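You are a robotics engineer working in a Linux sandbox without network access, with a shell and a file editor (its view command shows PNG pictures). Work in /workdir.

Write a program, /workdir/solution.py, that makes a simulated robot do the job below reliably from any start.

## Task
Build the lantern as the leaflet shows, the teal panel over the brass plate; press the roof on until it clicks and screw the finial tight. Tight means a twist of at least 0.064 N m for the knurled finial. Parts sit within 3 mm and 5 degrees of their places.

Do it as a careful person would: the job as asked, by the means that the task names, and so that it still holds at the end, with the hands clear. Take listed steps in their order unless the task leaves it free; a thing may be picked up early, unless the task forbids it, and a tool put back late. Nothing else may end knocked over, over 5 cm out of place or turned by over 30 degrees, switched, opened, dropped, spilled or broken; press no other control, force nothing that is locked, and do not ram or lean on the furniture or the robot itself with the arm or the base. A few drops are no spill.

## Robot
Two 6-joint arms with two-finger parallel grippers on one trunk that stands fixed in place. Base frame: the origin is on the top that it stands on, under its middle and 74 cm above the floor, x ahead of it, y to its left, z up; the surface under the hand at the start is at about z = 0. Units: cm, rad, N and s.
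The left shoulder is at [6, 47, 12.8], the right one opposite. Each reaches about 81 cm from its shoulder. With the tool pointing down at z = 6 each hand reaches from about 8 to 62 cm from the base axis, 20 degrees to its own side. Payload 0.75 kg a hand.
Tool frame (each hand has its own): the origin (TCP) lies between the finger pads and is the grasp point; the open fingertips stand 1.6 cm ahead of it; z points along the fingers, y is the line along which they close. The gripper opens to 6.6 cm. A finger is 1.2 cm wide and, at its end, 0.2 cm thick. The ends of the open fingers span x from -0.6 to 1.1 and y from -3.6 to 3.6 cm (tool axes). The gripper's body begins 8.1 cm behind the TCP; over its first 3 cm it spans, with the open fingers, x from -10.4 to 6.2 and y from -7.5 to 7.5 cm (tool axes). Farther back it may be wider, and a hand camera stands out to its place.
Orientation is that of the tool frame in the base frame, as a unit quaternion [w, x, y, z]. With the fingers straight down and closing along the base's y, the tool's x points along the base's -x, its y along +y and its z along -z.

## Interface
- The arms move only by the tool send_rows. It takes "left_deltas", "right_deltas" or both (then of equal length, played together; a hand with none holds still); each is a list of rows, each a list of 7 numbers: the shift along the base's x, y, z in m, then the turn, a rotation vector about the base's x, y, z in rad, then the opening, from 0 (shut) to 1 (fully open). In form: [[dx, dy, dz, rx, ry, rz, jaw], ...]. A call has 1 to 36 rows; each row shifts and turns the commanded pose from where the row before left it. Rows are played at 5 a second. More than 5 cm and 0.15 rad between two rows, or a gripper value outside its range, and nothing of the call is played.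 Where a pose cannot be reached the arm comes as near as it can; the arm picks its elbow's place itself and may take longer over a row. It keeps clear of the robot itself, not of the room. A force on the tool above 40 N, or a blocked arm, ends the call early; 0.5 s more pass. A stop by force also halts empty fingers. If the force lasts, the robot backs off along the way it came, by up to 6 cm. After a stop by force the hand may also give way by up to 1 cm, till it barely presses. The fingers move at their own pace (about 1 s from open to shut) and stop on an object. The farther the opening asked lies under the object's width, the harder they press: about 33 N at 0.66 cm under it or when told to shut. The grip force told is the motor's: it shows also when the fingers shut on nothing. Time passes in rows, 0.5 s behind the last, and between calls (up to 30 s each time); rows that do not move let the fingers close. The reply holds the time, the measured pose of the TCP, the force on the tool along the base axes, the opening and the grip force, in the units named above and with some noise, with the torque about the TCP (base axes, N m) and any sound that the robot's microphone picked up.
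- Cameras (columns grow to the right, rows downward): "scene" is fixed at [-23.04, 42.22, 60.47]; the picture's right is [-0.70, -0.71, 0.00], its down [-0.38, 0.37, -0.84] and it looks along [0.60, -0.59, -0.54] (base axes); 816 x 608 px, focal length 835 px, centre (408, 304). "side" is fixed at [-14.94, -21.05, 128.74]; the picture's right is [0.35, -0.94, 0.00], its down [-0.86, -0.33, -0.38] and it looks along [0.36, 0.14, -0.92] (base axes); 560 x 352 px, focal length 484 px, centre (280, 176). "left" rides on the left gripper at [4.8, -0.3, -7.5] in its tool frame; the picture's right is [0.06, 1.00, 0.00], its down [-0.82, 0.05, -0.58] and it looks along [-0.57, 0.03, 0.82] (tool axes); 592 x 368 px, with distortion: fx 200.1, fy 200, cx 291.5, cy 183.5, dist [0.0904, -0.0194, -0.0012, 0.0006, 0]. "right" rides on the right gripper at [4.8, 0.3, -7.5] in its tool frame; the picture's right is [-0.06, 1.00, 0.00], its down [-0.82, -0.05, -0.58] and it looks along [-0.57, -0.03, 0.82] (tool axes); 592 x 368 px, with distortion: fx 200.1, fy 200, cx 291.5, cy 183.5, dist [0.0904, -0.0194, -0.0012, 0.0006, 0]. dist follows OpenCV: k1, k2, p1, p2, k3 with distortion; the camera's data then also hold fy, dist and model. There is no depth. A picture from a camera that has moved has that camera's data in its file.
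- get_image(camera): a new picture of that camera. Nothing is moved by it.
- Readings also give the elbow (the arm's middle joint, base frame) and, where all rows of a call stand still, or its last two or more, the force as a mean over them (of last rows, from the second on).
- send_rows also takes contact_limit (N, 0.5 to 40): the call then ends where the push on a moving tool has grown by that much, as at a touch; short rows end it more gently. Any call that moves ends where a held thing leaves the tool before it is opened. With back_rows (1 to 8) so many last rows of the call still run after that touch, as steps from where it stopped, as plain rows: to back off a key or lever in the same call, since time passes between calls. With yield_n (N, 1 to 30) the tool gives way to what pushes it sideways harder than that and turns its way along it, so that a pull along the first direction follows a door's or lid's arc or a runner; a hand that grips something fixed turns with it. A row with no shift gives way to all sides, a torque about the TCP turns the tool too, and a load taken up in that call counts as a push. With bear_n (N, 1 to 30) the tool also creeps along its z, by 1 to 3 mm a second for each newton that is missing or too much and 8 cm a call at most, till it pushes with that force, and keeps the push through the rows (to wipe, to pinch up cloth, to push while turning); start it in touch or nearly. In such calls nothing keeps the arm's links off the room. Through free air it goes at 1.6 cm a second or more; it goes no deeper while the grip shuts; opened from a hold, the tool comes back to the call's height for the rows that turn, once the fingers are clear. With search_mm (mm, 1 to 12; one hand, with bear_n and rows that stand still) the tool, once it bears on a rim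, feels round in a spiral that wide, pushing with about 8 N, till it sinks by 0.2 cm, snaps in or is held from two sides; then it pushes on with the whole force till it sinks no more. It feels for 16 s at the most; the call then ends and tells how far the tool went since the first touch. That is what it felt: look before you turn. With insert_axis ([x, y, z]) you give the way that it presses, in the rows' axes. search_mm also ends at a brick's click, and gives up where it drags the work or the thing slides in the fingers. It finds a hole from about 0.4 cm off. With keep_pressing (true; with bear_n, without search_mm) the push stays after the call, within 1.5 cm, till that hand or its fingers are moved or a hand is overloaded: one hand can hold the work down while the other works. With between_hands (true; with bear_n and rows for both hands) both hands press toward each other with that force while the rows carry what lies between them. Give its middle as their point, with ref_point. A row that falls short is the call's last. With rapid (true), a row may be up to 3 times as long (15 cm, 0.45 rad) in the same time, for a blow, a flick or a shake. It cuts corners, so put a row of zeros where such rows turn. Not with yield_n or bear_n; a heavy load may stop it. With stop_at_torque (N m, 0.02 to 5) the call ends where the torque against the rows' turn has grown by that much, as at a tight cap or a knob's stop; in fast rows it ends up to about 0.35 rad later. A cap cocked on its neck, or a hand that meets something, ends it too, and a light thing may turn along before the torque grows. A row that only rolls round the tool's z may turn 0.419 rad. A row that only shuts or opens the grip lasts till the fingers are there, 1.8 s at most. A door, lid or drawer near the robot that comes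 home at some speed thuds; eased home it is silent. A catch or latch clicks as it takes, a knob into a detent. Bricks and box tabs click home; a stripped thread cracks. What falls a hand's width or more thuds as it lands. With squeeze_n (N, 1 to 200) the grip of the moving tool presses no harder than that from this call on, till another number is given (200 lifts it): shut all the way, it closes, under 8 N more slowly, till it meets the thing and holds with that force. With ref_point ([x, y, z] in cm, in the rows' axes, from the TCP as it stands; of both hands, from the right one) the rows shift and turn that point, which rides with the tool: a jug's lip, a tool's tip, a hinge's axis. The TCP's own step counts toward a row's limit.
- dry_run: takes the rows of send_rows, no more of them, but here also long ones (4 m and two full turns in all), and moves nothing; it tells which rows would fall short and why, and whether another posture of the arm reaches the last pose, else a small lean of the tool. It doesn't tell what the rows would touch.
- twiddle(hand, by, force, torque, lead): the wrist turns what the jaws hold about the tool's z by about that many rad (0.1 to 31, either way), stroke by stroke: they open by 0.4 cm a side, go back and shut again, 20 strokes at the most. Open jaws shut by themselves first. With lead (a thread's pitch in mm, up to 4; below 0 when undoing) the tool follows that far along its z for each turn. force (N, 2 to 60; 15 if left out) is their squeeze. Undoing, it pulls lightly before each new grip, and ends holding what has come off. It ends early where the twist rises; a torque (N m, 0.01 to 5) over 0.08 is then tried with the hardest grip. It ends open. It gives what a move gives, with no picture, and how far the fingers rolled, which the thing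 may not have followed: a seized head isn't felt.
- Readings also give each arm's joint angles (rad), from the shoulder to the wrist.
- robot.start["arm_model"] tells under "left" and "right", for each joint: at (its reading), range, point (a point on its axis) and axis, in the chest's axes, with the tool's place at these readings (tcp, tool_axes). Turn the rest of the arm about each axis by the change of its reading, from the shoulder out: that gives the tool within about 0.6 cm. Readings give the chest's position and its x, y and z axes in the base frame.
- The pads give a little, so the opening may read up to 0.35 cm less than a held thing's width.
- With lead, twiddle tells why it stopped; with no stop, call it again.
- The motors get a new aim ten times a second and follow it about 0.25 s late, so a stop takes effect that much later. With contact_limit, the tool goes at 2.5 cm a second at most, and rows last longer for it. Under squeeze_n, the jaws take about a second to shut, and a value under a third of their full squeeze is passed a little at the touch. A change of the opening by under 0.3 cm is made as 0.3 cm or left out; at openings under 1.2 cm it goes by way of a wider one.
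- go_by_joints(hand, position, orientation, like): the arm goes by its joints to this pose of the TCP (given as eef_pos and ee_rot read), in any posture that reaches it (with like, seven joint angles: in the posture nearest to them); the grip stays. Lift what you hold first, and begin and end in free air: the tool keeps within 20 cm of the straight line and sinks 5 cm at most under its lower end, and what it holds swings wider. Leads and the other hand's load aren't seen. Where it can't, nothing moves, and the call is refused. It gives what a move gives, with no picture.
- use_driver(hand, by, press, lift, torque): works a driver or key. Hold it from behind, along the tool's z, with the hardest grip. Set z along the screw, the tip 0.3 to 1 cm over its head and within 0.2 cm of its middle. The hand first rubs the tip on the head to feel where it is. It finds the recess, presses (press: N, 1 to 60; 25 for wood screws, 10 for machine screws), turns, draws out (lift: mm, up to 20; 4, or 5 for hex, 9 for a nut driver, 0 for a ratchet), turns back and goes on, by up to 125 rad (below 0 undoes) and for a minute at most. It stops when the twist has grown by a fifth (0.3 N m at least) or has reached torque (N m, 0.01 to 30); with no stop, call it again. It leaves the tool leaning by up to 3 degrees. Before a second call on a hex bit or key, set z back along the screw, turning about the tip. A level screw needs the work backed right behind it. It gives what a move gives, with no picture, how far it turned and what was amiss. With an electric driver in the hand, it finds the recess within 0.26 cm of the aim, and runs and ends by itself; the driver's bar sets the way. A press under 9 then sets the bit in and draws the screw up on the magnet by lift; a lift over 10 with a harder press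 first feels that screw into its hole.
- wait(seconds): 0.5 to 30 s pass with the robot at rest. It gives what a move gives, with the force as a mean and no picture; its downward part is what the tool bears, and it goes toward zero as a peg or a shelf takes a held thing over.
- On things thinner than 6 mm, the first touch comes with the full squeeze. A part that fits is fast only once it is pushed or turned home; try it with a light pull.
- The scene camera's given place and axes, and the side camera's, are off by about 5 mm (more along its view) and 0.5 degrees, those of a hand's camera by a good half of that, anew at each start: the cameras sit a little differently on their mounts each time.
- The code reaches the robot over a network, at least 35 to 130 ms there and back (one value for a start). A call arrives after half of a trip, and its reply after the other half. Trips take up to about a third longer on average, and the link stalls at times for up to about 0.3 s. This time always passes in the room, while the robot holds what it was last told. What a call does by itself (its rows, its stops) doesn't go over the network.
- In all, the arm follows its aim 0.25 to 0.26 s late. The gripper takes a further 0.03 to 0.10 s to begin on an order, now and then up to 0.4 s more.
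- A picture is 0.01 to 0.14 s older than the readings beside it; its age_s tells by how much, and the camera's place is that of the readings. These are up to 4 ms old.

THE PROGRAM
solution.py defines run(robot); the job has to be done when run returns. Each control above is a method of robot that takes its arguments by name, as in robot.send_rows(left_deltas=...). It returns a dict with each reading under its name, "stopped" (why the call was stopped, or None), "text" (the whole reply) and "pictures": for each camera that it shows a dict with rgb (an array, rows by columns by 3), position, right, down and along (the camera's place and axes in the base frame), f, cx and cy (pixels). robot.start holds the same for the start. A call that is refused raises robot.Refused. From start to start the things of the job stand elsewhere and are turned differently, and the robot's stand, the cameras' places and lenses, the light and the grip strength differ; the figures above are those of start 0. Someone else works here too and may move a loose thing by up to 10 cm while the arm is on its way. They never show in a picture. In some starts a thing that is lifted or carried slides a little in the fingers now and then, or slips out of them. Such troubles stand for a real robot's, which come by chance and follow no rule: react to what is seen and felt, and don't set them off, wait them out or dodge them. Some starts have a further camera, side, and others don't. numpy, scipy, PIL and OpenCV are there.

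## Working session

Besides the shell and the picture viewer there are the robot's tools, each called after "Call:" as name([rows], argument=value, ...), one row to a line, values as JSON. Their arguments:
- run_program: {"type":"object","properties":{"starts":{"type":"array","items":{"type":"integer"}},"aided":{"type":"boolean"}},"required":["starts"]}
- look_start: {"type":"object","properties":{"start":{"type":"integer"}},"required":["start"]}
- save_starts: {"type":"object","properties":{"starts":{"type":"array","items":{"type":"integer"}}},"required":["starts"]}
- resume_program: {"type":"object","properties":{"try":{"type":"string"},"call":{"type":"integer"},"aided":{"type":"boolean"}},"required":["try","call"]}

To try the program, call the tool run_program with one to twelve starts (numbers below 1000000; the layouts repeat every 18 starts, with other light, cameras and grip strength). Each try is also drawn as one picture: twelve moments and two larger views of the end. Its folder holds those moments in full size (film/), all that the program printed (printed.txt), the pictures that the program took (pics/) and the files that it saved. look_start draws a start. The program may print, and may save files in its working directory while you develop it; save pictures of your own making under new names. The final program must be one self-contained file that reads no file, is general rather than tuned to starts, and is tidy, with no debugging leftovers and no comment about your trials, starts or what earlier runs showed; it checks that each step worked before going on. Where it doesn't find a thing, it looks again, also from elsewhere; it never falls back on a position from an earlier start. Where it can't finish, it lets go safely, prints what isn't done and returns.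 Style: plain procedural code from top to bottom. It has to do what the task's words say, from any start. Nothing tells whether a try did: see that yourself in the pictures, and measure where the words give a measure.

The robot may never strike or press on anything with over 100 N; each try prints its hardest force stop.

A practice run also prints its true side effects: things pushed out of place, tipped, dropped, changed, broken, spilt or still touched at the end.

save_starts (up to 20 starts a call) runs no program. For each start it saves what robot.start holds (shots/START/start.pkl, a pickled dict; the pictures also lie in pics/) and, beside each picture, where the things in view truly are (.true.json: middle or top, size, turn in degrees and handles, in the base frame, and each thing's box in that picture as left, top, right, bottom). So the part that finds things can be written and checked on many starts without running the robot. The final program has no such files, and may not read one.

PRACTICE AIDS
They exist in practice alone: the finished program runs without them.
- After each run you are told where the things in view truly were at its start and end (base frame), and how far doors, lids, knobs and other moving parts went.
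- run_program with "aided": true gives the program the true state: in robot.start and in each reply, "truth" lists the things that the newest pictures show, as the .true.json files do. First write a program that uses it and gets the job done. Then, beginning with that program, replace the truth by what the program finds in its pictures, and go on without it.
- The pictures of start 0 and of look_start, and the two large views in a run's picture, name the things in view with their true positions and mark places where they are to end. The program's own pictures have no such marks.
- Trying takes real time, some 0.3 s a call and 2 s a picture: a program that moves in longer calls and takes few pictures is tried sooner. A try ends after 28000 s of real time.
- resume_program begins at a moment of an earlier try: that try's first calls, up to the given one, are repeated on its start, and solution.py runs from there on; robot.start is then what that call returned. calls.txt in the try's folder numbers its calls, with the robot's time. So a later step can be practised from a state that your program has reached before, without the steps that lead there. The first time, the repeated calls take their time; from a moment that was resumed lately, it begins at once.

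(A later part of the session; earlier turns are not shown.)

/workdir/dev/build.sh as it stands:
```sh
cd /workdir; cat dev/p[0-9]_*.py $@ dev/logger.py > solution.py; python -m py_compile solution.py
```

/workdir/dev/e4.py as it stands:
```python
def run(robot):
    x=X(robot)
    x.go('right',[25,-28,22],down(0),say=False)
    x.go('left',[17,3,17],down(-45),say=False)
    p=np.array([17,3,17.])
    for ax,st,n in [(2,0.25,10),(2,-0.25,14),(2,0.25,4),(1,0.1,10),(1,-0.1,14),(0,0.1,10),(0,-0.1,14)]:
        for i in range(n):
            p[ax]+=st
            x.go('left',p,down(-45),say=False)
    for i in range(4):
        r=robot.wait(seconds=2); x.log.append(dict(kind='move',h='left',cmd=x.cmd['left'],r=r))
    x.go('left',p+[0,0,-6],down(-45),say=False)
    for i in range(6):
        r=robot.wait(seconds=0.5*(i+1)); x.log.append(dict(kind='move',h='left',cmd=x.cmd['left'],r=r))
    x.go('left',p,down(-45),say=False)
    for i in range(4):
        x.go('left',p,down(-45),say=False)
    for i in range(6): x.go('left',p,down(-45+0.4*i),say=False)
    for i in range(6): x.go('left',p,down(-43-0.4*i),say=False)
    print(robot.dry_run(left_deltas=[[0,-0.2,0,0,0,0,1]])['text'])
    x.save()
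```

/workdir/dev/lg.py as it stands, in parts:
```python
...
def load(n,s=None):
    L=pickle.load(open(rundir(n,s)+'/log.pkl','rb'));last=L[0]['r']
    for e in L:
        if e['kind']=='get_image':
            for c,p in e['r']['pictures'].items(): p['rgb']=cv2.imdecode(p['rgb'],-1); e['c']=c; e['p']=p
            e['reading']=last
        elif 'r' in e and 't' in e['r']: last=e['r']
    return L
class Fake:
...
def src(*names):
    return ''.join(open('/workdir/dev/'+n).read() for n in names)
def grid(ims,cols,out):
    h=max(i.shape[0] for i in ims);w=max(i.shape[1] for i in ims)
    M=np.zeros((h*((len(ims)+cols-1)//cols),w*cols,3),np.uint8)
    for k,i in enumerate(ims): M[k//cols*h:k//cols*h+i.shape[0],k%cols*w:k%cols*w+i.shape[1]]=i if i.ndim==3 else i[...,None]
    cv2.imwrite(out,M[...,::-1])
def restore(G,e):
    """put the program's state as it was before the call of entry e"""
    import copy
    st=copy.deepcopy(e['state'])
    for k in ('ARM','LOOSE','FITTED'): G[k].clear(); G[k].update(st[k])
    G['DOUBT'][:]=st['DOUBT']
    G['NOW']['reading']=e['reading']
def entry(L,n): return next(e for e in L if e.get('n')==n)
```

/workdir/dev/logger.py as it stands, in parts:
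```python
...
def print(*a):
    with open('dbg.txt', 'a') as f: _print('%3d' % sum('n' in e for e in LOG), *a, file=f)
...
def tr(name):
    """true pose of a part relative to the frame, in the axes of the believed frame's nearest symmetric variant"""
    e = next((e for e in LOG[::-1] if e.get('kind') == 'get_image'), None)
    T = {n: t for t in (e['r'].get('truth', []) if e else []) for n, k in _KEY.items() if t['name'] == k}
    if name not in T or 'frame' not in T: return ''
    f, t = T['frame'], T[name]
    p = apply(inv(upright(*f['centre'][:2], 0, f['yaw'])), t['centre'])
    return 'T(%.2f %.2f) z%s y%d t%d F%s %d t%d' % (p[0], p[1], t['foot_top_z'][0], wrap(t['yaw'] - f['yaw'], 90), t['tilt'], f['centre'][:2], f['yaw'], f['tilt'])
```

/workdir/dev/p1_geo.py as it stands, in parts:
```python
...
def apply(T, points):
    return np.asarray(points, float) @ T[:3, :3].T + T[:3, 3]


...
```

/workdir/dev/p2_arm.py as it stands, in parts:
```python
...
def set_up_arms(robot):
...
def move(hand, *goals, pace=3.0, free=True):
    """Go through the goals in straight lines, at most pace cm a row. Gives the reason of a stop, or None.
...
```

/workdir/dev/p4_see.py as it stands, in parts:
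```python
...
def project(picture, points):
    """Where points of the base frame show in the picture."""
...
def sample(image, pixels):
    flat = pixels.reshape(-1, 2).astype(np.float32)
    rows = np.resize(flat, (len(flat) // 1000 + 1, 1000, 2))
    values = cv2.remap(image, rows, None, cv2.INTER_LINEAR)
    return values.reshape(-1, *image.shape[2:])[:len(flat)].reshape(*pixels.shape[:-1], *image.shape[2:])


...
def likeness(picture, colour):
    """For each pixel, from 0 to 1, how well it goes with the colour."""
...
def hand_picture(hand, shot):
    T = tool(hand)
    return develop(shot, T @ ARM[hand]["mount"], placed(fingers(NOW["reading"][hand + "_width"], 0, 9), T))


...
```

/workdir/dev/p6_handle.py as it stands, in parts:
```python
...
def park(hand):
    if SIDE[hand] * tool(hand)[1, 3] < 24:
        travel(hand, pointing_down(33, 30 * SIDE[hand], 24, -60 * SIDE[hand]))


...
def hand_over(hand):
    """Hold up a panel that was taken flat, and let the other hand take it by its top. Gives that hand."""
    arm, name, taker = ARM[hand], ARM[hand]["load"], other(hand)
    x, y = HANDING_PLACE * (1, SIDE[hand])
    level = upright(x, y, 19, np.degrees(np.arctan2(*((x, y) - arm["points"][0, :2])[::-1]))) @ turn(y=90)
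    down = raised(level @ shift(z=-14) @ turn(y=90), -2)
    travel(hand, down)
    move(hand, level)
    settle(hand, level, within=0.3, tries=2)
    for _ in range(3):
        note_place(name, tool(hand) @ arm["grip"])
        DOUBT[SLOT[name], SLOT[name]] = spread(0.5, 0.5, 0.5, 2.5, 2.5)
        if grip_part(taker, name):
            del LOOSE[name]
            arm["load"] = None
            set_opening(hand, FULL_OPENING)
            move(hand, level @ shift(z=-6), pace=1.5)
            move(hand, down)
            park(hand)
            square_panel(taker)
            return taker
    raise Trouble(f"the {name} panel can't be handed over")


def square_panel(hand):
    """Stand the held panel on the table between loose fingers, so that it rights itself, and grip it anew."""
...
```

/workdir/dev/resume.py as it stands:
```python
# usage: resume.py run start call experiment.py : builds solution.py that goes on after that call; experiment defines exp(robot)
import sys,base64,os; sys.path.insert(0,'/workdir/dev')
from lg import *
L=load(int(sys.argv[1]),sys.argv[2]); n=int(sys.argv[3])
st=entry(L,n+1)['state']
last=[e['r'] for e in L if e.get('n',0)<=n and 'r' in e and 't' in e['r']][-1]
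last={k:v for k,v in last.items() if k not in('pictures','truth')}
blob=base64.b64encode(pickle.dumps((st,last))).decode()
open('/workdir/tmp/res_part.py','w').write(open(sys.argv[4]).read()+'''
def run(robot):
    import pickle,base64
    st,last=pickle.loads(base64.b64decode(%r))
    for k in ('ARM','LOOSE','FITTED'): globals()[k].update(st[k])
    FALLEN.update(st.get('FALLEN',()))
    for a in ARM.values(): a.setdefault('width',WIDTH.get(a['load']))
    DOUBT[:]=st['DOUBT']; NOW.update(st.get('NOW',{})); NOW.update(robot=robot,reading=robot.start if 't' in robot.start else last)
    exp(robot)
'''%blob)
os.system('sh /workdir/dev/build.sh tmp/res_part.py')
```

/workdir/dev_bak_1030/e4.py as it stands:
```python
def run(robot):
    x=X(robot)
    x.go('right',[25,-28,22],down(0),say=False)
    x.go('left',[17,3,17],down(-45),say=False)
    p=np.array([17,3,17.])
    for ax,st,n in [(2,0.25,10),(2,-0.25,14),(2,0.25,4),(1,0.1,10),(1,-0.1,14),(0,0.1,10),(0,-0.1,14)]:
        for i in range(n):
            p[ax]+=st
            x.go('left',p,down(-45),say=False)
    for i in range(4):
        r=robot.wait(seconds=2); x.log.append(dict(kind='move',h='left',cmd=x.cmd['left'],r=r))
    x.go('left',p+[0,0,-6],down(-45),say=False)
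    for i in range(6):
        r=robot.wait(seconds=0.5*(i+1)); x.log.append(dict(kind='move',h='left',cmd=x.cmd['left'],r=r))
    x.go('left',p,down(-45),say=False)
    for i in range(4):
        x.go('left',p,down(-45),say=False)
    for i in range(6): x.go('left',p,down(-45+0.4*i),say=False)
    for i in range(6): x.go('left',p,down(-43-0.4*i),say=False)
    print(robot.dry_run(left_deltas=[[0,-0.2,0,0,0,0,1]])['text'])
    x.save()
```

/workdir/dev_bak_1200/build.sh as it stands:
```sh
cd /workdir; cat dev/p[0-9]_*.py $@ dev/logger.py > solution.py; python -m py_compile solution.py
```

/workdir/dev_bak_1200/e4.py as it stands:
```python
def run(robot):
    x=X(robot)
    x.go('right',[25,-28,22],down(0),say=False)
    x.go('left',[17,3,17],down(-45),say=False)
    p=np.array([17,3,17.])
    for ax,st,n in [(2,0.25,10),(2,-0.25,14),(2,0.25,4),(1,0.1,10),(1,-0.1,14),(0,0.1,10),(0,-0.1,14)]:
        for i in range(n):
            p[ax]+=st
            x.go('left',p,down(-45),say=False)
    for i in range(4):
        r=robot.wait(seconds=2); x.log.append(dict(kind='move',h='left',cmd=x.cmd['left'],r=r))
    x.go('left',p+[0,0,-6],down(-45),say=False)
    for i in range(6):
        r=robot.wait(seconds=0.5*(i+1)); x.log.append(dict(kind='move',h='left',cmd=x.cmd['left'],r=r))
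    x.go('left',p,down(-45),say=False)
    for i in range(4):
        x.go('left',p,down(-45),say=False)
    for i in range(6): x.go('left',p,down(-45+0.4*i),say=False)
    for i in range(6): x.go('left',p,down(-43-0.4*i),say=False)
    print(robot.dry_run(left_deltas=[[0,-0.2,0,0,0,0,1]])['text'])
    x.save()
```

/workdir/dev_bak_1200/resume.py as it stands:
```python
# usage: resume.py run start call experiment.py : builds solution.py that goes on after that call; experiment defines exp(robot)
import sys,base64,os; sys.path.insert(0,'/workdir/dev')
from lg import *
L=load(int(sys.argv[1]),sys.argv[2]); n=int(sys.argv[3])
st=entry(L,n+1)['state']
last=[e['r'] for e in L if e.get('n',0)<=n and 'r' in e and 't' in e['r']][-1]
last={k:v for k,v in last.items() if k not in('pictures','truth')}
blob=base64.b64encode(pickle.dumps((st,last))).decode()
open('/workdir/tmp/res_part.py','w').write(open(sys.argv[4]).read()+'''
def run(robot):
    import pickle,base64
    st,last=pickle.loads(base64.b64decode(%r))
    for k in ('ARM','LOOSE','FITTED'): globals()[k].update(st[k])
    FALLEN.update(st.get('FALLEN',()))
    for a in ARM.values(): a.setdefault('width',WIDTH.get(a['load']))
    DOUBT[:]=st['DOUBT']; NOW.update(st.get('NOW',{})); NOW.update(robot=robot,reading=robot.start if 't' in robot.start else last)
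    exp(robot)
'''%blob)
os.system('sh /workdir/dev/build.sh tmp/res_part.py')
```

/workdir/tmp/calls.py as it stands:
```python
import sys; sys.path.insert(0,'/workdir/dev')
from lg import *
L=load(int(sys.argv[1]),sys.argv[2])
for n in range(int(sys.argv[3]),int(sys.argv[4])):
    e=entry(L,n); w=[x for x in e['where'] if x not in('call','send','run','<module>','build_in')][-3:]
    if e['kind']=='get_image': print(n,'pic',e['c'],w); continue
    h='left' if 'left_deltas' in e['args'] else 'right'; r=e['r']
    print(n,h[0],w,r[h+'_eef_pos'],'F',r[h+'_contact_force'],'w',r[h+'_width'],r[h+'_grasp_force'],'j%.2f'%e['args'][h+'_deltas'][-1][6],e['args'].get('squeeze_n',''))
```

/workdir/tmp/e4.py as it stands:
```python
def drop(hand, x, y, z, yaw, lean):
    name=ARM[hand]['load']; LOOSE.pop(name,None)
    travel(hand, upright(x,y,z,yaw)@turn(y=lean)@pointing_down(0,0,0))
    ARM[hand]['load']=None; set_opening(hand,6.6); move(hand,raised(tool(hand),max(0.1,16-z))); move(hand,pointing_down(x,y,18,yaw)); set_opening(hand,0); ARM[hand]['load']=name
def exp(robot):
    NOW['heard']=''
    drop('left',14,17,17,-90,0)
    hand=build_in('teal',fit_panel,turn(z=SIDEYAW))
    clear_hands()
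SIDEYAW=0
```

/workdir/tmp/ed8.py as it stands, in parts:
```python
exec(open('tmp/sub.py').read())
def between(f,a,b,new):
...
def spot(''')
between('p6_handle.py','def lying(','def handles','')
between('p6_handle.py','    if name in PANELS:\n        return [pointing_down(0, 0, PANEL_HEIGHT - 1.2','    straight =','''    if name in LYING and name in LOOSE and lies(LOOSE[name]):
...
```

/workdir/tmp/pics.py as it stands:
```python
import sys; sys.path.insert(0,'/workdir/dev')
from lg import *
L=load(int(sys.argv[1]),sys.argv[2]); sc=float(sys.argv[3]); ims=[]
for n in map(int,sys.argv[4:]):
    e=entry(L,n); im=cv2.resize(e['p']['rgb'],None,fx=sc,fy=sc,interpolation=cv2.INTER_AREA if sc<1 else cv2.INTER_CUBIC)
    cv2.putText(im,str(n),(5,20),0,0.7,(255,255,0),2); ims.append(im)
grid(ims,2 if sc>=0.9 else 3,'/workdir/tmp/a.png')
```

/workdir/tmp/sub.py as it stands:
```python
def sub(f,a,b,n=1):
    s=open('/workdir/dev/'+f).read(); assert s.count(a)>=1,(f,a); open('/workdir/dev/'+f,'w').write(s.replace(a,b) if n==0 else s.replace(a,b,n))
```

```bash
cd /workdir && cut -c1-220 runs/046_start49/dbg.txt | head -30; python tmp/calls.py 46 49 1 52 | cut -c1-130 | grep -v " pic "
```

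```text
  2    [call 2: heard: thud]
 17   fallen [14.04 16.92  0.1 ] 2.959036104793784 89.2721363184893 0
 23 teal off [-0.05 -0.   -0.01] width 0.17
 32   hover 3 True [ 0.04  0.04 -0.14] grip [0.34 0.   7.31] 
 34   lower [-0.3  -0.08  0.14] 
 39   hover 1 True [ 0.01 -0.05  0.01] grip [0.29 0.   7.38] 
 41   lower [-0.1   0.07 -0.29] 
 45   lower [ 0.16  0.12 -0.23] 
 51   left teal [-0.    0.02  0.01] [1.   0.32] 
1 l ['drop', 'travel', 'move'] [13.41, 17.12, 17.49] F [0.3, -3.0, 2.0] w 0.17 33.2 j0.00 
2 l ['exp', 'drop', 'set_opening'] [13.41, 17.14, 17.46] F [2.3, -6.2, 2.4] w 6.59 0.0 j1.00 200
3 l ['exp', 'drop', 'move'] [13.43, 17.08, 17.47] F [1.4, -6.5, 3.0] w 6.59 0.1 j1.00 
4 l ['exp', 'drop', 'move'] [13.5, 17.48, 18.24] F [0.6, 0.1, -1.3] w 6.59 0.2 j1.00 
5 l ['exp', 'drop', 'set_opening'] [13.48, 17.45, 18.27] F [-1.5, 2.4, -2.6] w 0.0 23.2 j0.00 200
6 l ['recover', 'let_go', 'set_opening'] [13.51, 17.45, 18.29] F [-1.8, 2.2, -3.8] w 2.39 0.1 j0.36 200
7 l ['recover', 'let_go', 'move'] [13.49, 17.49, 20.2] F [-1.0, 2.2, -3.6] w 2.39 0.0 j0.36 
8 l ['look_around', 'travel', 'move'] [17.55, 12.52, 24.38] F [-3.3, 8.4, -8.0] w 6.59 0.1 j1.00 
10 l ['look_around', 'travel', 'move'] [22.49, 20.91, 24.43] F [5.1, -6.1, 6.4] w 6.59 0.1 j1.00 
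12 l ['spot_from_above', 'travel', 'move'] [13.32, 17.73, 19.35] F [0.8, -0.7, -1.7] w 6.59 0.0 j1.00 
14 l ['look_around', 'travel', 'move'] [27.69, 13.58, 24.38] F [-5.9, 9.3, -7.5] w 6.59 0.0 j1.00 
16 l ['spot_from_above', 'travel', 'move'] [10.86, 21.58, 19.31] F [2.1, -5.0, 4.3] w 6.59 0.1 j1.00 
18 l ['line_up', 'travel', 'move'] [16.94, 17.02, 12.2] F [1.1, -2.5, 1.0] w 2.38 0.1 j0.36 
20 l ['grip_part', 'line_up', 'move'] [13.47, 17.11, 11.0] F [0.9, -2.4, -0.2] w 2.38 0.1 j0.36 
22 l ['grip_part', 'settle', 'move'] [13.57, 17.02, 7.11] F [1.3, -3.3, 0.6] w 2.38 0.2 j0.36 
23 l ['take', 'grip_part', 'set_opening'] [13.58, 16.98, 7.11] F [0.9, -2.6, 0.3] w 0.17 33.1 j0.00 200
24 l ['exp', 'pick_up', 'move'] [13.45, 17.1, 9.66] F [-0.2, 1.9, -2.6] w 0.17 33.3 j0.00 
25 l ['fit_panel', 'travel', 'move'] [18.63, -2.46, 18.28] F [-2.8, 11.1, -4.0] w 0.17 33.7 j0.00 
27 l ['hover', 'carry', 'move'] [18.66, -2.39, 17.93] F [-1.8, 7.3, -3.0] w 0.17 32.7 j0.00 
29 l ['hover', 'carry', 'move'] [18.62, -2.5, 17.64] F [-1.7, 6.0, -4.7] w 0.17 32.9 j0.00 
31 l ['hover', 'carry', 'move'] [18.69, -2.39, 18.01] F [-1.1, 4.9, -4.0] w 0.17 32.6 j0.00 
33 l ['lower', 'carry', 'move'] [18.54, -2.26, 17.43] F [-3.8, 14.2, -7.4] w 0.17 32.9 j0.00 
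35 l ['fit_panel', 'carry', 'move'] [18.98, -1.8, 18.8] F [-4.2, 16.2, -8.5] w 0.17 33.5 j0.00 
36 l ['fit_panel', 'travel', 'move'] [18.67, -2.43, 18.76] F [1.2, -2.0, 0.7] w 0.17 32.9 j0.00 
38 l ['hover', 'carry', 'move'] [18.61, -2.36, 18.3] F [-3.7, 16.7, -8.0] w 0.17 32.8 j0.00 
40 l ['lower', 'carry', 'move'] [18.58, -2.49, 17.06] F [4.5, -16.6, 6.2] w 0.17 33.2 j0.00 
42 l ['exp', 'fit_panel', 'set_opening'] [18.58, -2.44, 17.05] F [-3.7, 15.3, -7.4] w 0.27 4.5 j0.00 2.0
43 l ['fit_panel', 'carry', 'move'] [19.25, -2.02, 15.28] F [2.1, -5.4, 0.6] w 0.29 3.3 j0.00 
44 l ['fit_panel', 'runs_free', 'set_opening'] [19.24, -1.96, 15.4] F [-3.2, 7.0, -3.5] w 0.17 33.3 j0.00 200
45 l ['lower', 'carry', 'move'] [19.25, -2.06, 13.16] F [0.7, -3.3, -0.7] w 0.17 32.4 j0.00 
46 l ['fit_panel', 'runs_free', 'set_opening'] [19.25, -2.02, 13.24] F [-3.9, 11.1, -5.6] w 0.27 4.5 j0.00 2.0
47 l ['fit_panel', 'carry', 'move'] [19.35, -2.21, 9.3] F [0.9, -5.0, 1.6] w 0.29 2.9 j0.00 
48 l ['leave', 'let_go', 'move'] [19.42, -2.36, 9.3] F [1.8, -2.0, 1.7] w 0.29 3.0 j0.00 
49 l ['leave', 'let_go', 'set_opening'] [19.36, -2.44, 9.27] F [-1.0, 2.1, -1.4] w 1.79 0.0 j0.27 200
50 l ['leave', 'let_go', 'move'] [19.24, -2.33, 13.4] F [0.8, -5.5, 1.2] w 1.79 0.0 j0.27 
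```

View /workdir/runs/046_start49/film.png

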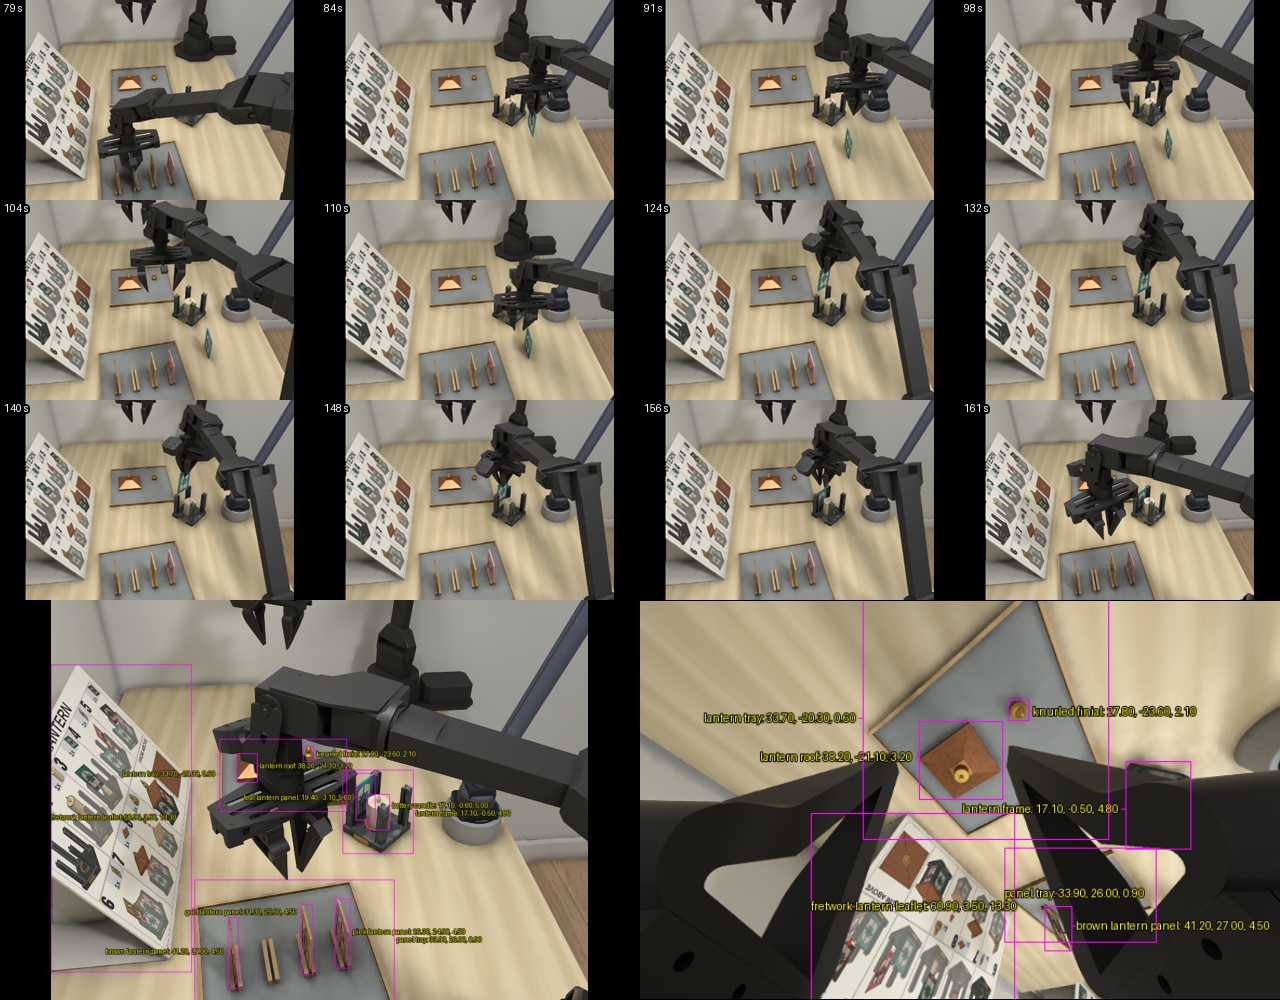

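```bash
cd /workdir && sed -i "s/turn(y=lean)/turn(x=lean)/; s/drop('left',14,17,17,-90,0)/drop('left',14,17,10,-90,15)/" tmp/e4.py; python dev/resume.py 33 49 49 tmp/e4.py
```

```text
(no output)
```

Call:
resume_program(try="033_start49", call=49)

```text
start 49: the program ran to its end; ended at 181 s after 56 calls; force stops 1, the hardest at 40 N; side effects: none; picture: runs/047_start49/film.png
truly, at the start (base frame, cm): lantern frame middle [27.1, 4.7, 4.8], turned 167.0 degrees; teal lantern panel middle [36.6, 26.3, 4.5], turned -82.0 degrees; pink lantern panel middle [26.4, 24.9, 4.5], turned -82.0 degrees; brown lantern panel middle [41.2, 27.0, 4.5], turned -82.0 degrees; gold lantern panel middle [31.3, 25.6, 4.5], turned -82.0 degrees; battery candle middle [27.9, -14.6, 3.9], turned -87.0 degrees; lantern roof middle [38.2, -21.1, 3.2], turned -87.0 degrees; knurled finial middle [27.8, -23.6, 2.1], turned -87.0 degrees; lantern tray middle [33.7, -20.3, 0.6], turned -87.0 degrees; panel tray middle [33.9, 26.0, 0.9], turned -82.0 degrees; fretwork lantern leaflet middle [60.9, 3.5, 13.3], turned -88.0 degrees; pink t-shirt middle [31.5, 60.7, 2.2], its own corners (two of the hem, then the upper outer ends) [[33.8, 55.6, 0.3], [30.9, 61.1, 0.2], [37.7, 63.9, 0.1], [20.0, 56.3, 0.2]], the middle of its top edge [28.0, 65.2, 0.2], 22% lying open
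truly, at the end (base frame, cm): lantern frame middle [16.9, -0.3, 4.8], turned 135.0 degrees; teal lantern panel middle [19.2, -2.7, 5.6], turned -135.0 degrees; pink lantern panel middle [26.3, 24.9, 4.5], turned -82.0 degrees; brown lantern panel middle [41.2, 27.0, 4.5], turned -82.0 degrees; gold lantern panel middle [31.3, 25.6, 4.5], turned -82.0 degrees; battery candle middle [16.8, -0.3, 5.0], turned -36.0 degrees; lantern roof middle [38.2, -21.1, 3.2], turned -87.0 degrees; knurled finial middle [27.8, -23.6, 2.1], turned -87.0 degrees; panel tray middle [33.9, 26.0, 0.9], turned -82.0 degrees; lantern tray middle [33.7, -20.3, 0.6], turned -87.0 degrees; pink t-shirt middle [31.5, 60.7, 2.2], its own corners (two of the hem, then the upper outer ends) [[33.8, 55.6, 0.3], [30.9, 61.1, 0.2], [37.7, 63.9, 0.1], [20.0, 56.3, 0.2]], the middle of its top edge [28.0, 65.2, 0.2], 22% lying open; fretwork lantern leaflet middle [60.9, 3.5, 13.3], turned -88.0 degrees
real 59 s, cpu 5 s
```

```bash
cd /workdir && cut -c1-220 runs/047_start49/dbg.txt | grep -v "stops so far\|: stopped in" | head -30; python tmp/calls.py 47 49 8 60 | cut -c1-130 | grep -v " pic " | head -40
```

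```text
 11   fallen [15.71 17.7   0.44] 81.45428261501385 -3.6238292762215285 0
 17 teal off [-0.04 -0.01  0.05] width 5.83
 30 teal off [-0.06  0.04  0.16] width 0.17
 40   squared [ 0.12  0.   -0.  ] [0.35 0.   6.72] believed [ 13.12 -20.89   3.95] []
 44   hover 1 True [ 0.03 -0.01  0.  ] grip [0.36 0.02 6.71] 
 46   lower [ 0.2  -0.03  0.03] 
 50   lower [ 0.11 -0.05  0.02] 
 55   left teal [-0.   -0.   -0.03] [1.   0.34] 
8 l ['look_around', 'travel', 'move'] [17.57, 12.53, 24.24] F [-3.5, 7.0, -7.5] w 6.55 0.1 j1.00 
10 l ['spot_from_above', 'travel', 'move'] [15.39, 17.85, 19.45] F [2.6, -4.3, 3.0] w 6.55 0.0 j1.00 
12 l ['line_up', 'travel', 'move'] [18.09, 18.0, 7.18] F [-0.4, 0.7, 0.0] w 6.55 0.0 j1.00 
14 l ['grip_part', 'line_up', 'move'] [18.23, 17.77, 6.01] F [1.8, -5.5, 0.1] w 6.55 0.1 j1.00 
16 l ['grip_part', 'settle', 'move'] [18.32, 17.8, 1.95] F [1.3, 0.9, 1.7] w 6.54 0.1 j1.00 
17 l ['take', 'grip_part', 'set_opening'] [18.28, 17.77, 1.95] F [-0.7, 1.7, -0.6] w 5.83 12.7 j0.00 15
18 l ['exp', 'pick_up', 'move'] [18.14, 17.74, 4.37] F [0.0, 2.4, -3.1] w 5.83 12.4 j0.00 
19 l ['hand_over', 'travel', 'move'] [21.62, 7.35, 17.42] F [-1.5, 2.0, -1.6] w 5.83 12.5 j0.00 
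20 l ['pick_up', 'hand_over', 'move'] [30.15, -4.91, 19.23] F [1.0, -0.6, -0.3] w 5.83 12.5 j0.00 
21 l ['hand_over', 'settle', 'move'] [29.95, -4.85, 18.75] F [0.3, 0.2, -3.5] w 5.83 13.1 j0.00 
22 r ['line_up', 'travel', 'move'] [26.69, -3.64, 27.94] F [-6.2, -12.3, -7.3] w 2.43 0.1 j0.36 
24 r ['grip_part', 'line_up', 'move'] [28.26, -5.76, 25.49] F [-0.3, -1.5, -3.7] w 2.43 0.0 j0.36 
26 r ['grip_part', 'line_up', 'move'] [28.06, -6.11, 26.74] F [8.7, 13.6, 8.6] w 2.43 0.0 j0.36 
28 r ['grip_part', 'settle', 'move'] [28.07, -6.28, 22.79] F [-0.7, 1.1, -2.6] w 2.43 0.0 j0.36 
29 r ['grip_part', 'settle', 'move'] [28.1, -6.26, 22.81] F [-4.5, -8.6, -7.1] w 2.43 0.0 j0.36 
30 r ['hand_over', 'grip_part', 'set_opening'] [28.09, -6.26, 22.84] F [-3.2, -5.9, -0.9] w 0.17 32.8 j0.00 200
31 l ['pick_up', 'hand_over', 'set_opening'] [29.93, -4.9, 19.0] F [1.5, -3.7, -2.0] w 6.59 0.0 j1.00 200
32 l ['pick_up', 'hand_over', 'move'] [27.6, 0.69, 19.01] F [1.5, -3.6, -1.1] w 6.59 0.0 j1.00 
33 l ['pick_up', 'hand_over', 'move'] [22.63, 7.17, 18.74] F [4.3, -8.9, 5.9] w 6.59 0.1 j1.00 
34 l ['park', 'travel', 'move'] [32.25, 29.97, 24.37] F [1.8, -1.0, 1.0] w 6.59 0.0 j1.00 
35 r ['stand_aside', 'travel', 'move'] [13.15, -20.11, 8.79] F [-0.8, 0.3, 2.0] w 0.17 32.5 j0.00 
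36 r ['stand_aside', 'carry', 'move'] [13.33, -20.02, 6.97] F [-1.5, -1.2, 21.9] w 0.19 33.4 j0.00 
37 r ['hand_over', 'square_panel', 'set_opening'] [13.32, -20.02, 6.59] F [-0.6, 0.9, 5.3] w 1.29 0.1 j0.20 200
38 r ['square_panel', 'settle', 'move'] [13.36, -20.05, 6.56] F [1.5, 1.3, -1.0] w 1.29 0.1 j0.20 
39 r ['hand_over', 'square_panel', 'set_opening'] [13.37, -20.03, 6.57] F [-0.3, -2.3, -0.6] w 0.17 33.0 j0.00 200
41 r ['fit_panel', 'travel', 'move'] [18.45, -2.42, 17.59] F [-0.6, -0.6, -1.3] w 0.17 32.9 j0.00 
43 r ['hover', 'carry', 'move'] [18.62, -2.35, 17.05] F [1.3, 0.5, -1.0] w 0.17 32.4 j0.00 
45 r ['lower', 'carry', 'move'] [18.54, -2.41, 16.03] F [0.5, 2.6, 1.2] w 0.17 32.7 j0.00 
47 r ['exp', 'fit_panel', 'set_opening'] [18.5, -2.4, 16.03] F [-1.6, 1.4, 0.2] w 0.27 4.9 j0.00 2.0
48 r ['fit_panel', 'carry', 'move'] [19.23, -1.81, 13.98] F [-1.9, -5.4, -3.1] w 0.29 2.6 j0.00 
49 r ['fit_panel', 'runs_free', 'set_opening'] [19.25, -1.81, 13.99] F [-1.7, -4.3, -3.0] w 0.17 32.9 j0.00 200
50 r ['lower', 'carry', 'move'] [19.26, -1.81, 11.91] F [-1.1, -2.9, -2.5] w 0.17 32.5 j0.00 
51 r ['fit_panel', 'runs_free', 'set_opening'] [19.26, -1.8, 11.92] F [-1.0, -3.1, -1.5] w 0.27 4.7 j0.00 2.0
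52 r ['fit_panel', 'carry', 'move'] [19.26, -1.82, 7.85] F [-1.0, -2.5, -2.9] w 0.29 3.4 j0.00 
53 r ['leave', 'let_go', 'set_opening'] [19.21, -1.8, 7.86] F [-1.4, -1.6, -1.9] w 1.79 0.0 j0.27 200
54 r ['leave', 'let_go', 'move'] [19.29, -1.89, 12.15] F [-2.3, -6.3, -3.4] w 1.79 0.1 j0.27 
56 r ['park', 'travel', 'move'] [33.6, -29.67, 24.05] F [0.7, 2.2, -1.6] w 1.79 0.1 j0.27 Traceback (most recent call last):
  File "/workdir/tmp/calls.py", line 5, in <module>
    e=entry(L,n); w=[x for x in e['where'] if x not in('call','send','run','<module>','build_in')][-3:]
  File "/workdir/dev/lg.py", line 31, in entry
    def entry(L,n): return next(e for e in L if e.get('n')==n)
                           ~~~~^^^^^^^^^^^^^^^^^^^^^^^^^^^^^^^
StopIteration
```

```bash
cd /workdir && grep -n "stopped\|limit" runs/047_start49/dbg.txt runs/047_start49/calls.txt | cut -c1-220 | head; python tmp/calls.py 47 49 1 7 | cut -c1-130
```

```text
runs/047_start49/dbg.txt:4: 33    [call 33 send_rows stopped: stopped in row 18 (left hand): the force on the tool passed its limit at 40 N (the readings are from after the stop) (hand on the other arm); the commanded po
runs/047_start49/dbg.txt:6: 33    [call 33: stopped in row 18 (left hand): the force on the tool passed its limit at 40 N (the readings are from after the stop) (hand on the other arm); the commanded pose is now the meas
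1 l ['drop', 'travel', 'move'] [13.66, 17.59, 10.06] F [0.5, -2.3, 0.8] w 0.17 33.2 j0.00 
2 l ['exp', 'drop', 'set_opening'] [13.66, 17.52, 10.01] F [0.3, -5.1, 0.4] w 6.59 0.0 j1.00 200
3 l ['exp', 'drop', 'move'] [13.44, 17.66, 15.92] F [0.1, 3.8, -3.2] w 6.59 0.0 j1.00 
4 l ['exp', 'drop', 'move'] [13.47, 17.15, 18.34] F [-1.4, 3.6, -4.2] w 6.59 0.1 j1.00 
5 l ['exp', 'drop', 'set_opening'] [13.49, 17.12, 18.39] F [-1.0, 4.2, -4.5] w 0.0 23.9 j0.00 200
6 l ['recover', 'let_go', 'set_opening'] [13.49, 17.1, 18.41] F [-0.6, 0.6, -0.8] w 2.39 0.1 j0.36 200
```

```bash
cd /workdir && cat > tmp/x.py <<'EOF'
exec(open('tmp/sub.py').read())
sub('p6_handle.py','''            move(hand, down)
            park(hand)
            square_panel(taker)''','''            park(taker)
            move(hand, down)
            park(hand)
            square_panel(taker)''')
EOF
python tmp/x.py; cut -c1-160 runs/044_start49/dbg.txt | head; python tmp/calls.py 44 49 1 40 | cut -c1-110 | grep -B1 " pic " | grep -v "^--" | head -36
```

```text
 11   fallen [33.87 -8.85  2.65] 90.44015086654781 -62.852021214755986 0
 20 candle attempt 0 off [ 0.02  0.16 -0.1 ] width 3.65
 22    [call 22 send_rows stopped: stopped in row 18 (right hand): the held thing left the tool; the commanded pose is now the measured one]
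 22    [call 22: heard: thud]
 22    [call 22: stopped in row 18 (right hand): the held thing left the tool; the commanded pose is now the measured one]
 22 the candle slipped out of the fingers
 28   fallen [ 20.08 -17.87   2.62] 97.60191735619557 9.604944972045828 0
 35 candle attempt 0 off [-0.02  0.03 -0.06] width 3.65
 39   tipped [ 0.03 -0.04  0.03 -0.   -0.    0.  ] 59.51972484570044
Traceback (most recent call last):
8 r ['look_around', 'travel', 'move'] [28.26, -12.49, 23.76] F [1.9, 4.7, 3.6] w 6.59 0.0 j1.00 
9 pic right ['<genexpr>', 'look_around', 'take_picture']
10 r ['spot_from_above', 'travel', 'move'] [34.1, -8.36, 19.02] F [-4.2, -5.5, -4.1] w 6.59 0.1 j1.00 
11 pic right ['look_around', 'spot_from_above', 'take_picture']
12 r ['line_up', 'travel', 'move'] [35.54, -11.02, 8.52] F [5.6, 5.7, 1.7] w 6.0 0.0 j0.91 
13 pic right ['take', 'line_up', 'take_picture']
14 r ['take', 'line_up', 'move'] [35.51, -11.04, 7.52] F [1.9, 1.1, -0.4] w 6.0 0.1 j0.91 
15 pic right ['take', 'line_up', 'take_picture']
16 r ['take', 'line_up', 'move'] [35.44, -11.09, 7.38] F [4.3, 5.2, 0.2] w 6.0 0.0 j0.91 
17 pic right ['take', 'line_up', 'take_picture']
25 r ['look_around', 'travel', 'move'] [23.43, -20.46, 24.16] F [-1.1, -0.8, -2.1] w 6.59 0.1 j1.00 
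26 pic right ['<genexpr>', 'look_around', 'take_picture']
27 r ['spot_from_above', 'travel', 'move'] [20.62, -17.0, 19.13] F [1.6, 0.6, 1.0] w 6.59 0.1 j1.00 
28 pic right ['look_around', 'spot_from_above', 'take_picture']
29 r ['line_up', 'travel', 'move'] [23.46, -16.83, 8.17] F [-1.0, -1.5, -1.4] w 6.0 0.0 j0.91 
30 pic right ['take', 'line_up', 'take_picture']
31 r ['take', 'line_up', 'move'] [23.32, -16.89, 7.42] F [-1.4, -0.8, -1.6] w 6.0 0.0 j0.91 
32 pic right ['take', 'line_up', 'take_picture']
```

```bash
cd /workdir && tail -3 runs/044_start49/dbg.txt | cut -c1-200; python tmp/calls.py 44 49 39 60 2>/dev/null | cut -c1-110 | head -14;  python tmp/pics.py 44 49 1.0 40 45 47 49 2>&1 | tail -1
```

```text
  File "solution.py", line 796, in find
    raise Trouble(f"the {name} isn't to be found")
<run_path>.Trouble: the candle isn't to be found
39 r ['pick_up', 'turn_upright', 'move'] [11.54, -20.69, 3.46] F [-1.1, -1.3, -1.7] w 3.65 33.0 j0.00 
40 pic right ['pick_up', 'turn_upright', 'take_picture']
41 r ['turn_upright', 'let_go', 'set_opening'] [11.52, -20.64, 3.48] F [-1.4, -1.4, -1.5] w 6.04 0.0 j0.91 200
42 r ['turn_upright', 'let_go', 'move'] [11.53, -20.47, 9.81] F [-0.1, 1.8, -2.1] w 6.04 0.0 j0.91 
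43 r ['pick_up', 'turn_upright', 'move'] [12.76, -20.62, 10.51] F [1.3, 0.1, -1.2] w 6.04 0.1 j0.91 
44 r ['look_around', 'travel', 'move'] [23.49, -20.43, 24.18] F [-2.6, -1.0, -2.4] w 6.59 0.1 j1.00 
45 pic right ['<genexpr>', 'look_around', 'take_picture']
46 r ['look_around', 'travel', 'move'] [18.41, -11.26, 24.15] F [-1.5, -4.2, -4.1] w 6.59 0.0 j1.00 
47 pic right ['<genexpr>', 'look_around', 'take_picture']
48 r ['look_around', 'travel', 'move'] [28.32, -12.3, 24.12] F [-3.1, -5.2, -6.1] w 6.59 0.0 j1.00 
49 pic right ['<genexpr>', 'look_around', 'take_picture']
50 r ['look_around', 'travel', 'move'] [18.38, -2.44, 23.95] F [-1.8, -7.3, -5.7] w 6.59 0.1 j1.00 
51 pic right ['<genexpr>', 'look_around', 'take_picture']
52 r ['look_around', 'travel', 'move'] [33.47, -23.25, 24.02] F [0.8, 2.6, 0.7] w 6.59 0.0 j1.00 
```

View /workdir/tmp/a.png

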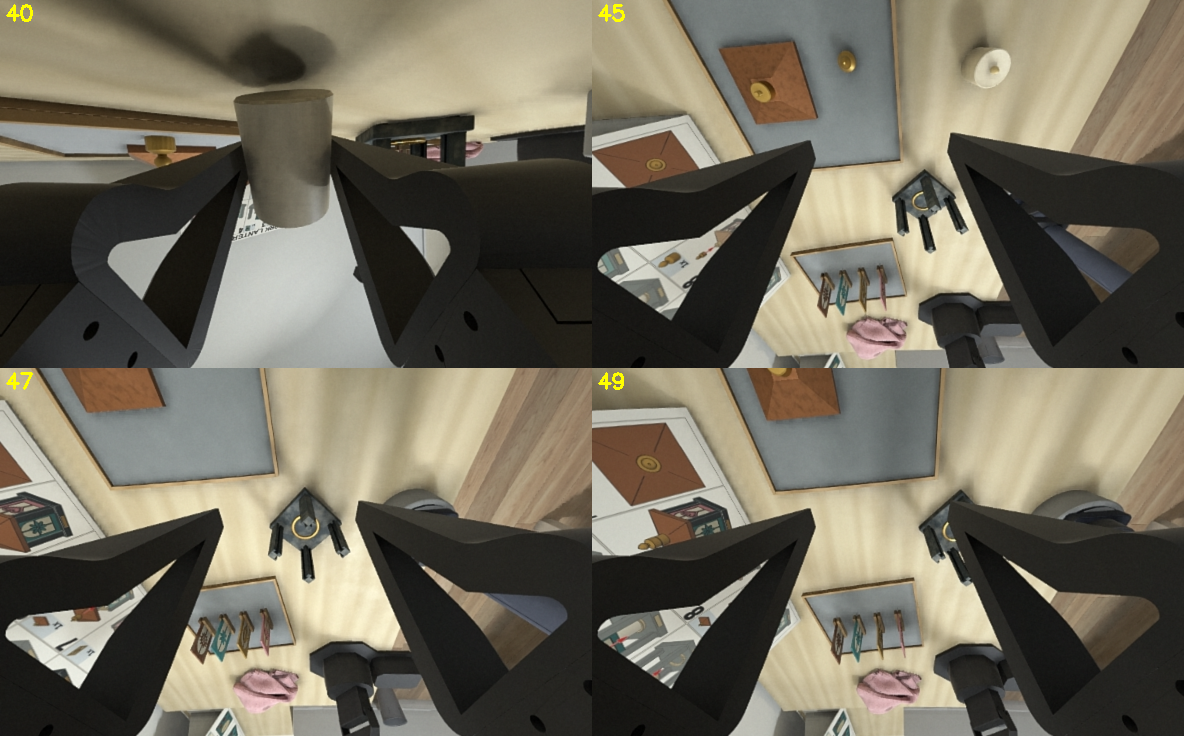

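```bash
cd /workdir && sh dev/build.sh && cat dev/lg.py && cat tmp/t21.py && cat tmp/t15.py
```

```text
# helpers to load practice logs
import pickle,glob,sys,types,numpy as np,cv2
np.set_printoptions(precision=2,suppress=True,linewidth=220)
def rundir(n,s=None):
    if n<0: return sorted(glob.glob('/workdir/runs/*'))[n]
    return sorted(glob.glob('/workdir/runs/%03d_start%s'%(n,'*' if s is None else s)))[0]
def load(n,s=None):
    L=pickle.load(open(rundir(n,s)+'/log.pkl','rb'));last=L[0]['r']
    for e in L:
        if e['kind']=='get_image':
            for c,p in e['r']['pictures'].items(): p['rgb']=cv2.imdecode(p['rgb'],-1); e['c']=c; e['p']=p
            e['reading']=last
        elif 'r' in e and 't' in e['r']: last=e['r']
    return L
class Fake:
    def __init__(s,start): s.start=start
def src(*names):
    return ''.join(open('/workdir/dev/'+n).read() for n in names)
def grid(ims,cols,out):
    h=max(i.shape[0] for i in ims);w=max(i.shape[1] for i in ims)
    M=np.zeros((h*((len(ims)+cols-1)//cols),w*cols,3),np.uint8)
    for k,i in enumerate(ims): M[k//cols*h:k//cols*h+i.shape[0],k%cols*w:k%cols*w+i.shape[1]]=i if i.ndim==3 else i[...,None]
    cv2.imwrite(out,M[...,::-1])
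def restore(G,e):
    """put the program's state as it was before the call of entry e"""
    import copy
    st=copy.deepcopy(e['state'])
    for k in ('ARM','LOOSE','FITTED'): G[k].clear(); G[k].update(st[k])
    G['DOUBT'][:]=st['DOUBT']
    G['NOW']['reading']=e['reading']
def entry(L,n): return next(e for e in L if e.get('n')==n)
import sys; sys.path.insert(0,'/workdir/dev')
from lg import *
import time
exec(src('p1_geo.py','p2_arm.py','p3_shape.py','p4_see.py','p5_track.py'))
run,st,name,first=int(sys.argv[1]),sys.argv[2],sys.argv[3],int(sys.argv[4])
L=load(run,st); set_up_arms(Fake(load(33,'48')[0]['r'] if 'arm_model' not in L[0]['r'] else L[0]['r'])); FALLEN.add(name); ims=[]
for e in L:
    if e['kind']=='get_image' and e['c'] in ARM and e['n']>=first and len(ims)<12:
        restore(globals(),e); h=e['c']; ARM[h]['load']=None; LOOSE.pop(name,None); P=hand_picture(h,e['p']); t0=time.time()
        fits=[measure(h,P,name,T,fresh_doubt(name,T)) for T in guesses_of(P,name)]
        r=spot(h,P,name)
        print(e['n'],tool(h)[:3,3],[(round(f['share'],2).item() if f['share'] else 0,round(tilt_of(f['pose']))) for f in fits],None if r is None else (apply(r,(0,0,1.55 if name=='finial' else 2.6)),round(tilt_of(r)),round(yaw_of(r))),'%.1fs'%(time.time()-t0))
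        im=e['p']['rgb'].copy()
        c=np.array([296,120])
        if r is not None:
            px=project(P,outline(P,placed(SHAPES[name],r),[])[0]); c=px.mean(0).astype(int)
            for p in px.round().astype(int): im[p[1],p[0]]=(0,255,0)
        k=80 if name=='roof' else 40
        ims.append(cv2.resize(cv2.getRectSubPix(im,(2*k,2*k),(float(c[0]),float(c[1]))),(200,200)))
grid(ims,6,'tmp/a.png')
# recall / false sightings over the lookout set.  usage: t15.py names "python patch"
import sys; sys.path.insert(0,'/workdir/dev')
from lg import *
import time
cv2.setNumThreads(1)
exec(src('p1_geo.py','p2_arm.py','p3_shape.py','p4_see.py','p5_track.py','p6_handle.py'))
if len(sys.argv)>2: exec(sys.argv[2])
S,start=pickle.load(open('tmp/set.pkl','rb')); set_up_arms(Fake(start)); t0=time.time()
for name in sys.argv[1].split(','):
    hit,miss,false=0,[],[]
    for s in S:
        if name not in s['parts']: continue
        restore(globals(),s); T=s['parts'][name]; P0=dict(lens=s['shot'],pose=tool(s['h'])@ARM[s['h']]['mount'])
        own=(s['h']=='left')==(name in PANELS)
        if not own and int(s['tag'].split(':')[1])%3: continue
        P=hand_picture(s['h'],dict(s['shot'],rgb=cv2.imdecode(s['shot']['rgb'],-1))); LOOSE.pop(name,None)
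        others=[b for k,V in s['parts'].items() if k!=name for b in placed(SHAPES[k],V)]+(placed(RACK,T) if name in PANELS else [])
        shown=outline(P,placed(SHAPES[name],T),others)[4]
        inview=shown>0.6 and norm(T[:2,3]-P['pose'][:2,3])<24 and (name not in PANELS or abs((inv(T)@P['pose'])[1,3])>3.5)
        r=spot(s['h'],P,name)
        if r is None:
            if inview: miss.append(s['tag'][1:].replace('_start','/'))
        elif norm(r[:2,3]-T[:2,3])<2: hit+=1
        else: false.append(s['tag'][1:].replace('_start','/')+str(r[:2,3].round()))
    print(name,'hit',hit,'miss',len(miss),*miss[:12],'| false',len(false),*false[:6])
print('%.0f s'%(time.time()-t0))
```

```bash
cd /workdir && cat > tmp/t25.py <<'EOF'
# table tone vs candle tone over the lookout set
import sys; sys.path.insert(0,'/workdir/dev')
from lg import *
exec(src('p1_geo.py','p2_arm.py','p3_shape.py','p4_see.py','p5_track.py','p6_handle.py'))
S,start=pickle.load(open('tmp/set.pkl','rb')); set_up_arms(Fake(start)); seen=set()
for s in S:
    if 'candle' not in s['parts'] or s['h']!='right' or s['tag'].split(':')[0] in seen: continue
    restore(globals(),s); T=s['parts']['candle']
    P=hand_picture(s['h'],dict(s['shot'],rgb=cv2.imdecode(s['shot']['rgb'],-1)))
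    a=project(P,apply(T,[(x,y,5) for x in (-1,1) for y in (-1,1)])); b=project(P,np.array([(x,y,0) for x in (10,12,14,16) for y in (-12,-15,-18,-21,-24)]))
    b=b[sample(P['clear'],b)>.99]
    if sample(P['clear'],a).min()<.99 or len(b)<8: continue
    seen.add(s['tag'].split(':')[0])
    if len(seen)%3==0: print(s['tag'],np.median(sample(P['tones'],a),0),np.median(sample(P['tones'],b),0),'%.2f %.2f'%(np.median(sample(likeness(P,'cream'),a)),np.median(sample(likeness(P,'cream'),b))))
L=load(44,'49'); e=entry(L,45); restore(globals(),e); P=hand_picture('right',e['p'])
print(P['tones'][62,385],P['tones'][75,378],P['tones'][100,400],P['tones'][60,440],P['tones'][30,375])
grid([e['p']['rgb'][:160,280:500].repeat(3,0).repeat(3,1),(likeness(P,'cream')*255).astype(np.uint8)[:160,280:500].repeat(3,0).repeat(3,1)],2,'tmp/a.png')
EOF
python tmp/t25.py
```

```text
029_start13:20 [-0.01 -0.06  5.43] [ 0.07 -0.19  5.24] 0.96 0.50
029_start16:19 [ 0.03 -0.09  5.35] [ 0.06 -0.17  5.28] 1.00 0.82
032_start38:23 [ 0.01 -0.07  5.24] [ 0.05 -0.13  5.22] 1.00 1.00
032_start41:24 [-0.01 -0.03  5.4 ] [ 0.04 -0.13  5.27] 0.71 1.00
032_start44:26 [-0.01 -0.03  5.41] [ 0.04 -0.11  5.2 ] 0.77 1.00
032_start47:28 [ 0.02 -0.07  5.32] [ 0.05 -0.14  5.32] 1.00 0.98
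[ 0.06 -0.18  5.01] [ 0.07 -0.2   5.03] [ 0.06 -0.15  5.28] [ 0.06 -0.16  5.13] [ 0.08 -0.19  4.81]
```

```bash
cd /workdir && grep -l "left the tool" runs/*/dbg.txt runs/*/printed.txt 2>/dev/null | while read f; do echo $f $(grep -h "slipped" $f | cut -c1-60 | tr '\n' ';') $(grep -h "send_rows stopped.*left the tool" $f | cut -c1-70); done
```

```text
runs/033_start48/dbg.txt 197 the finial slipped out of the fingers; 197 [call 197 send_rows stopped: stopped in row 6 (right hand): the
runs/033_start49/dbg.txt 163 the roof slipped out of the fingers; 163 [call 163 send_rows stopped: stopped in row 13 (right hand): th
runs/044_start49/dbg.txt 22 the candle slipped out of the fingers; 22 [call 22 send_rows stopped: stopped in row 18 (right hand): the
runs/016_start3/printed.txt 18 [call 18 send_rows stopped: stopped in row 6 (right hand): the
```

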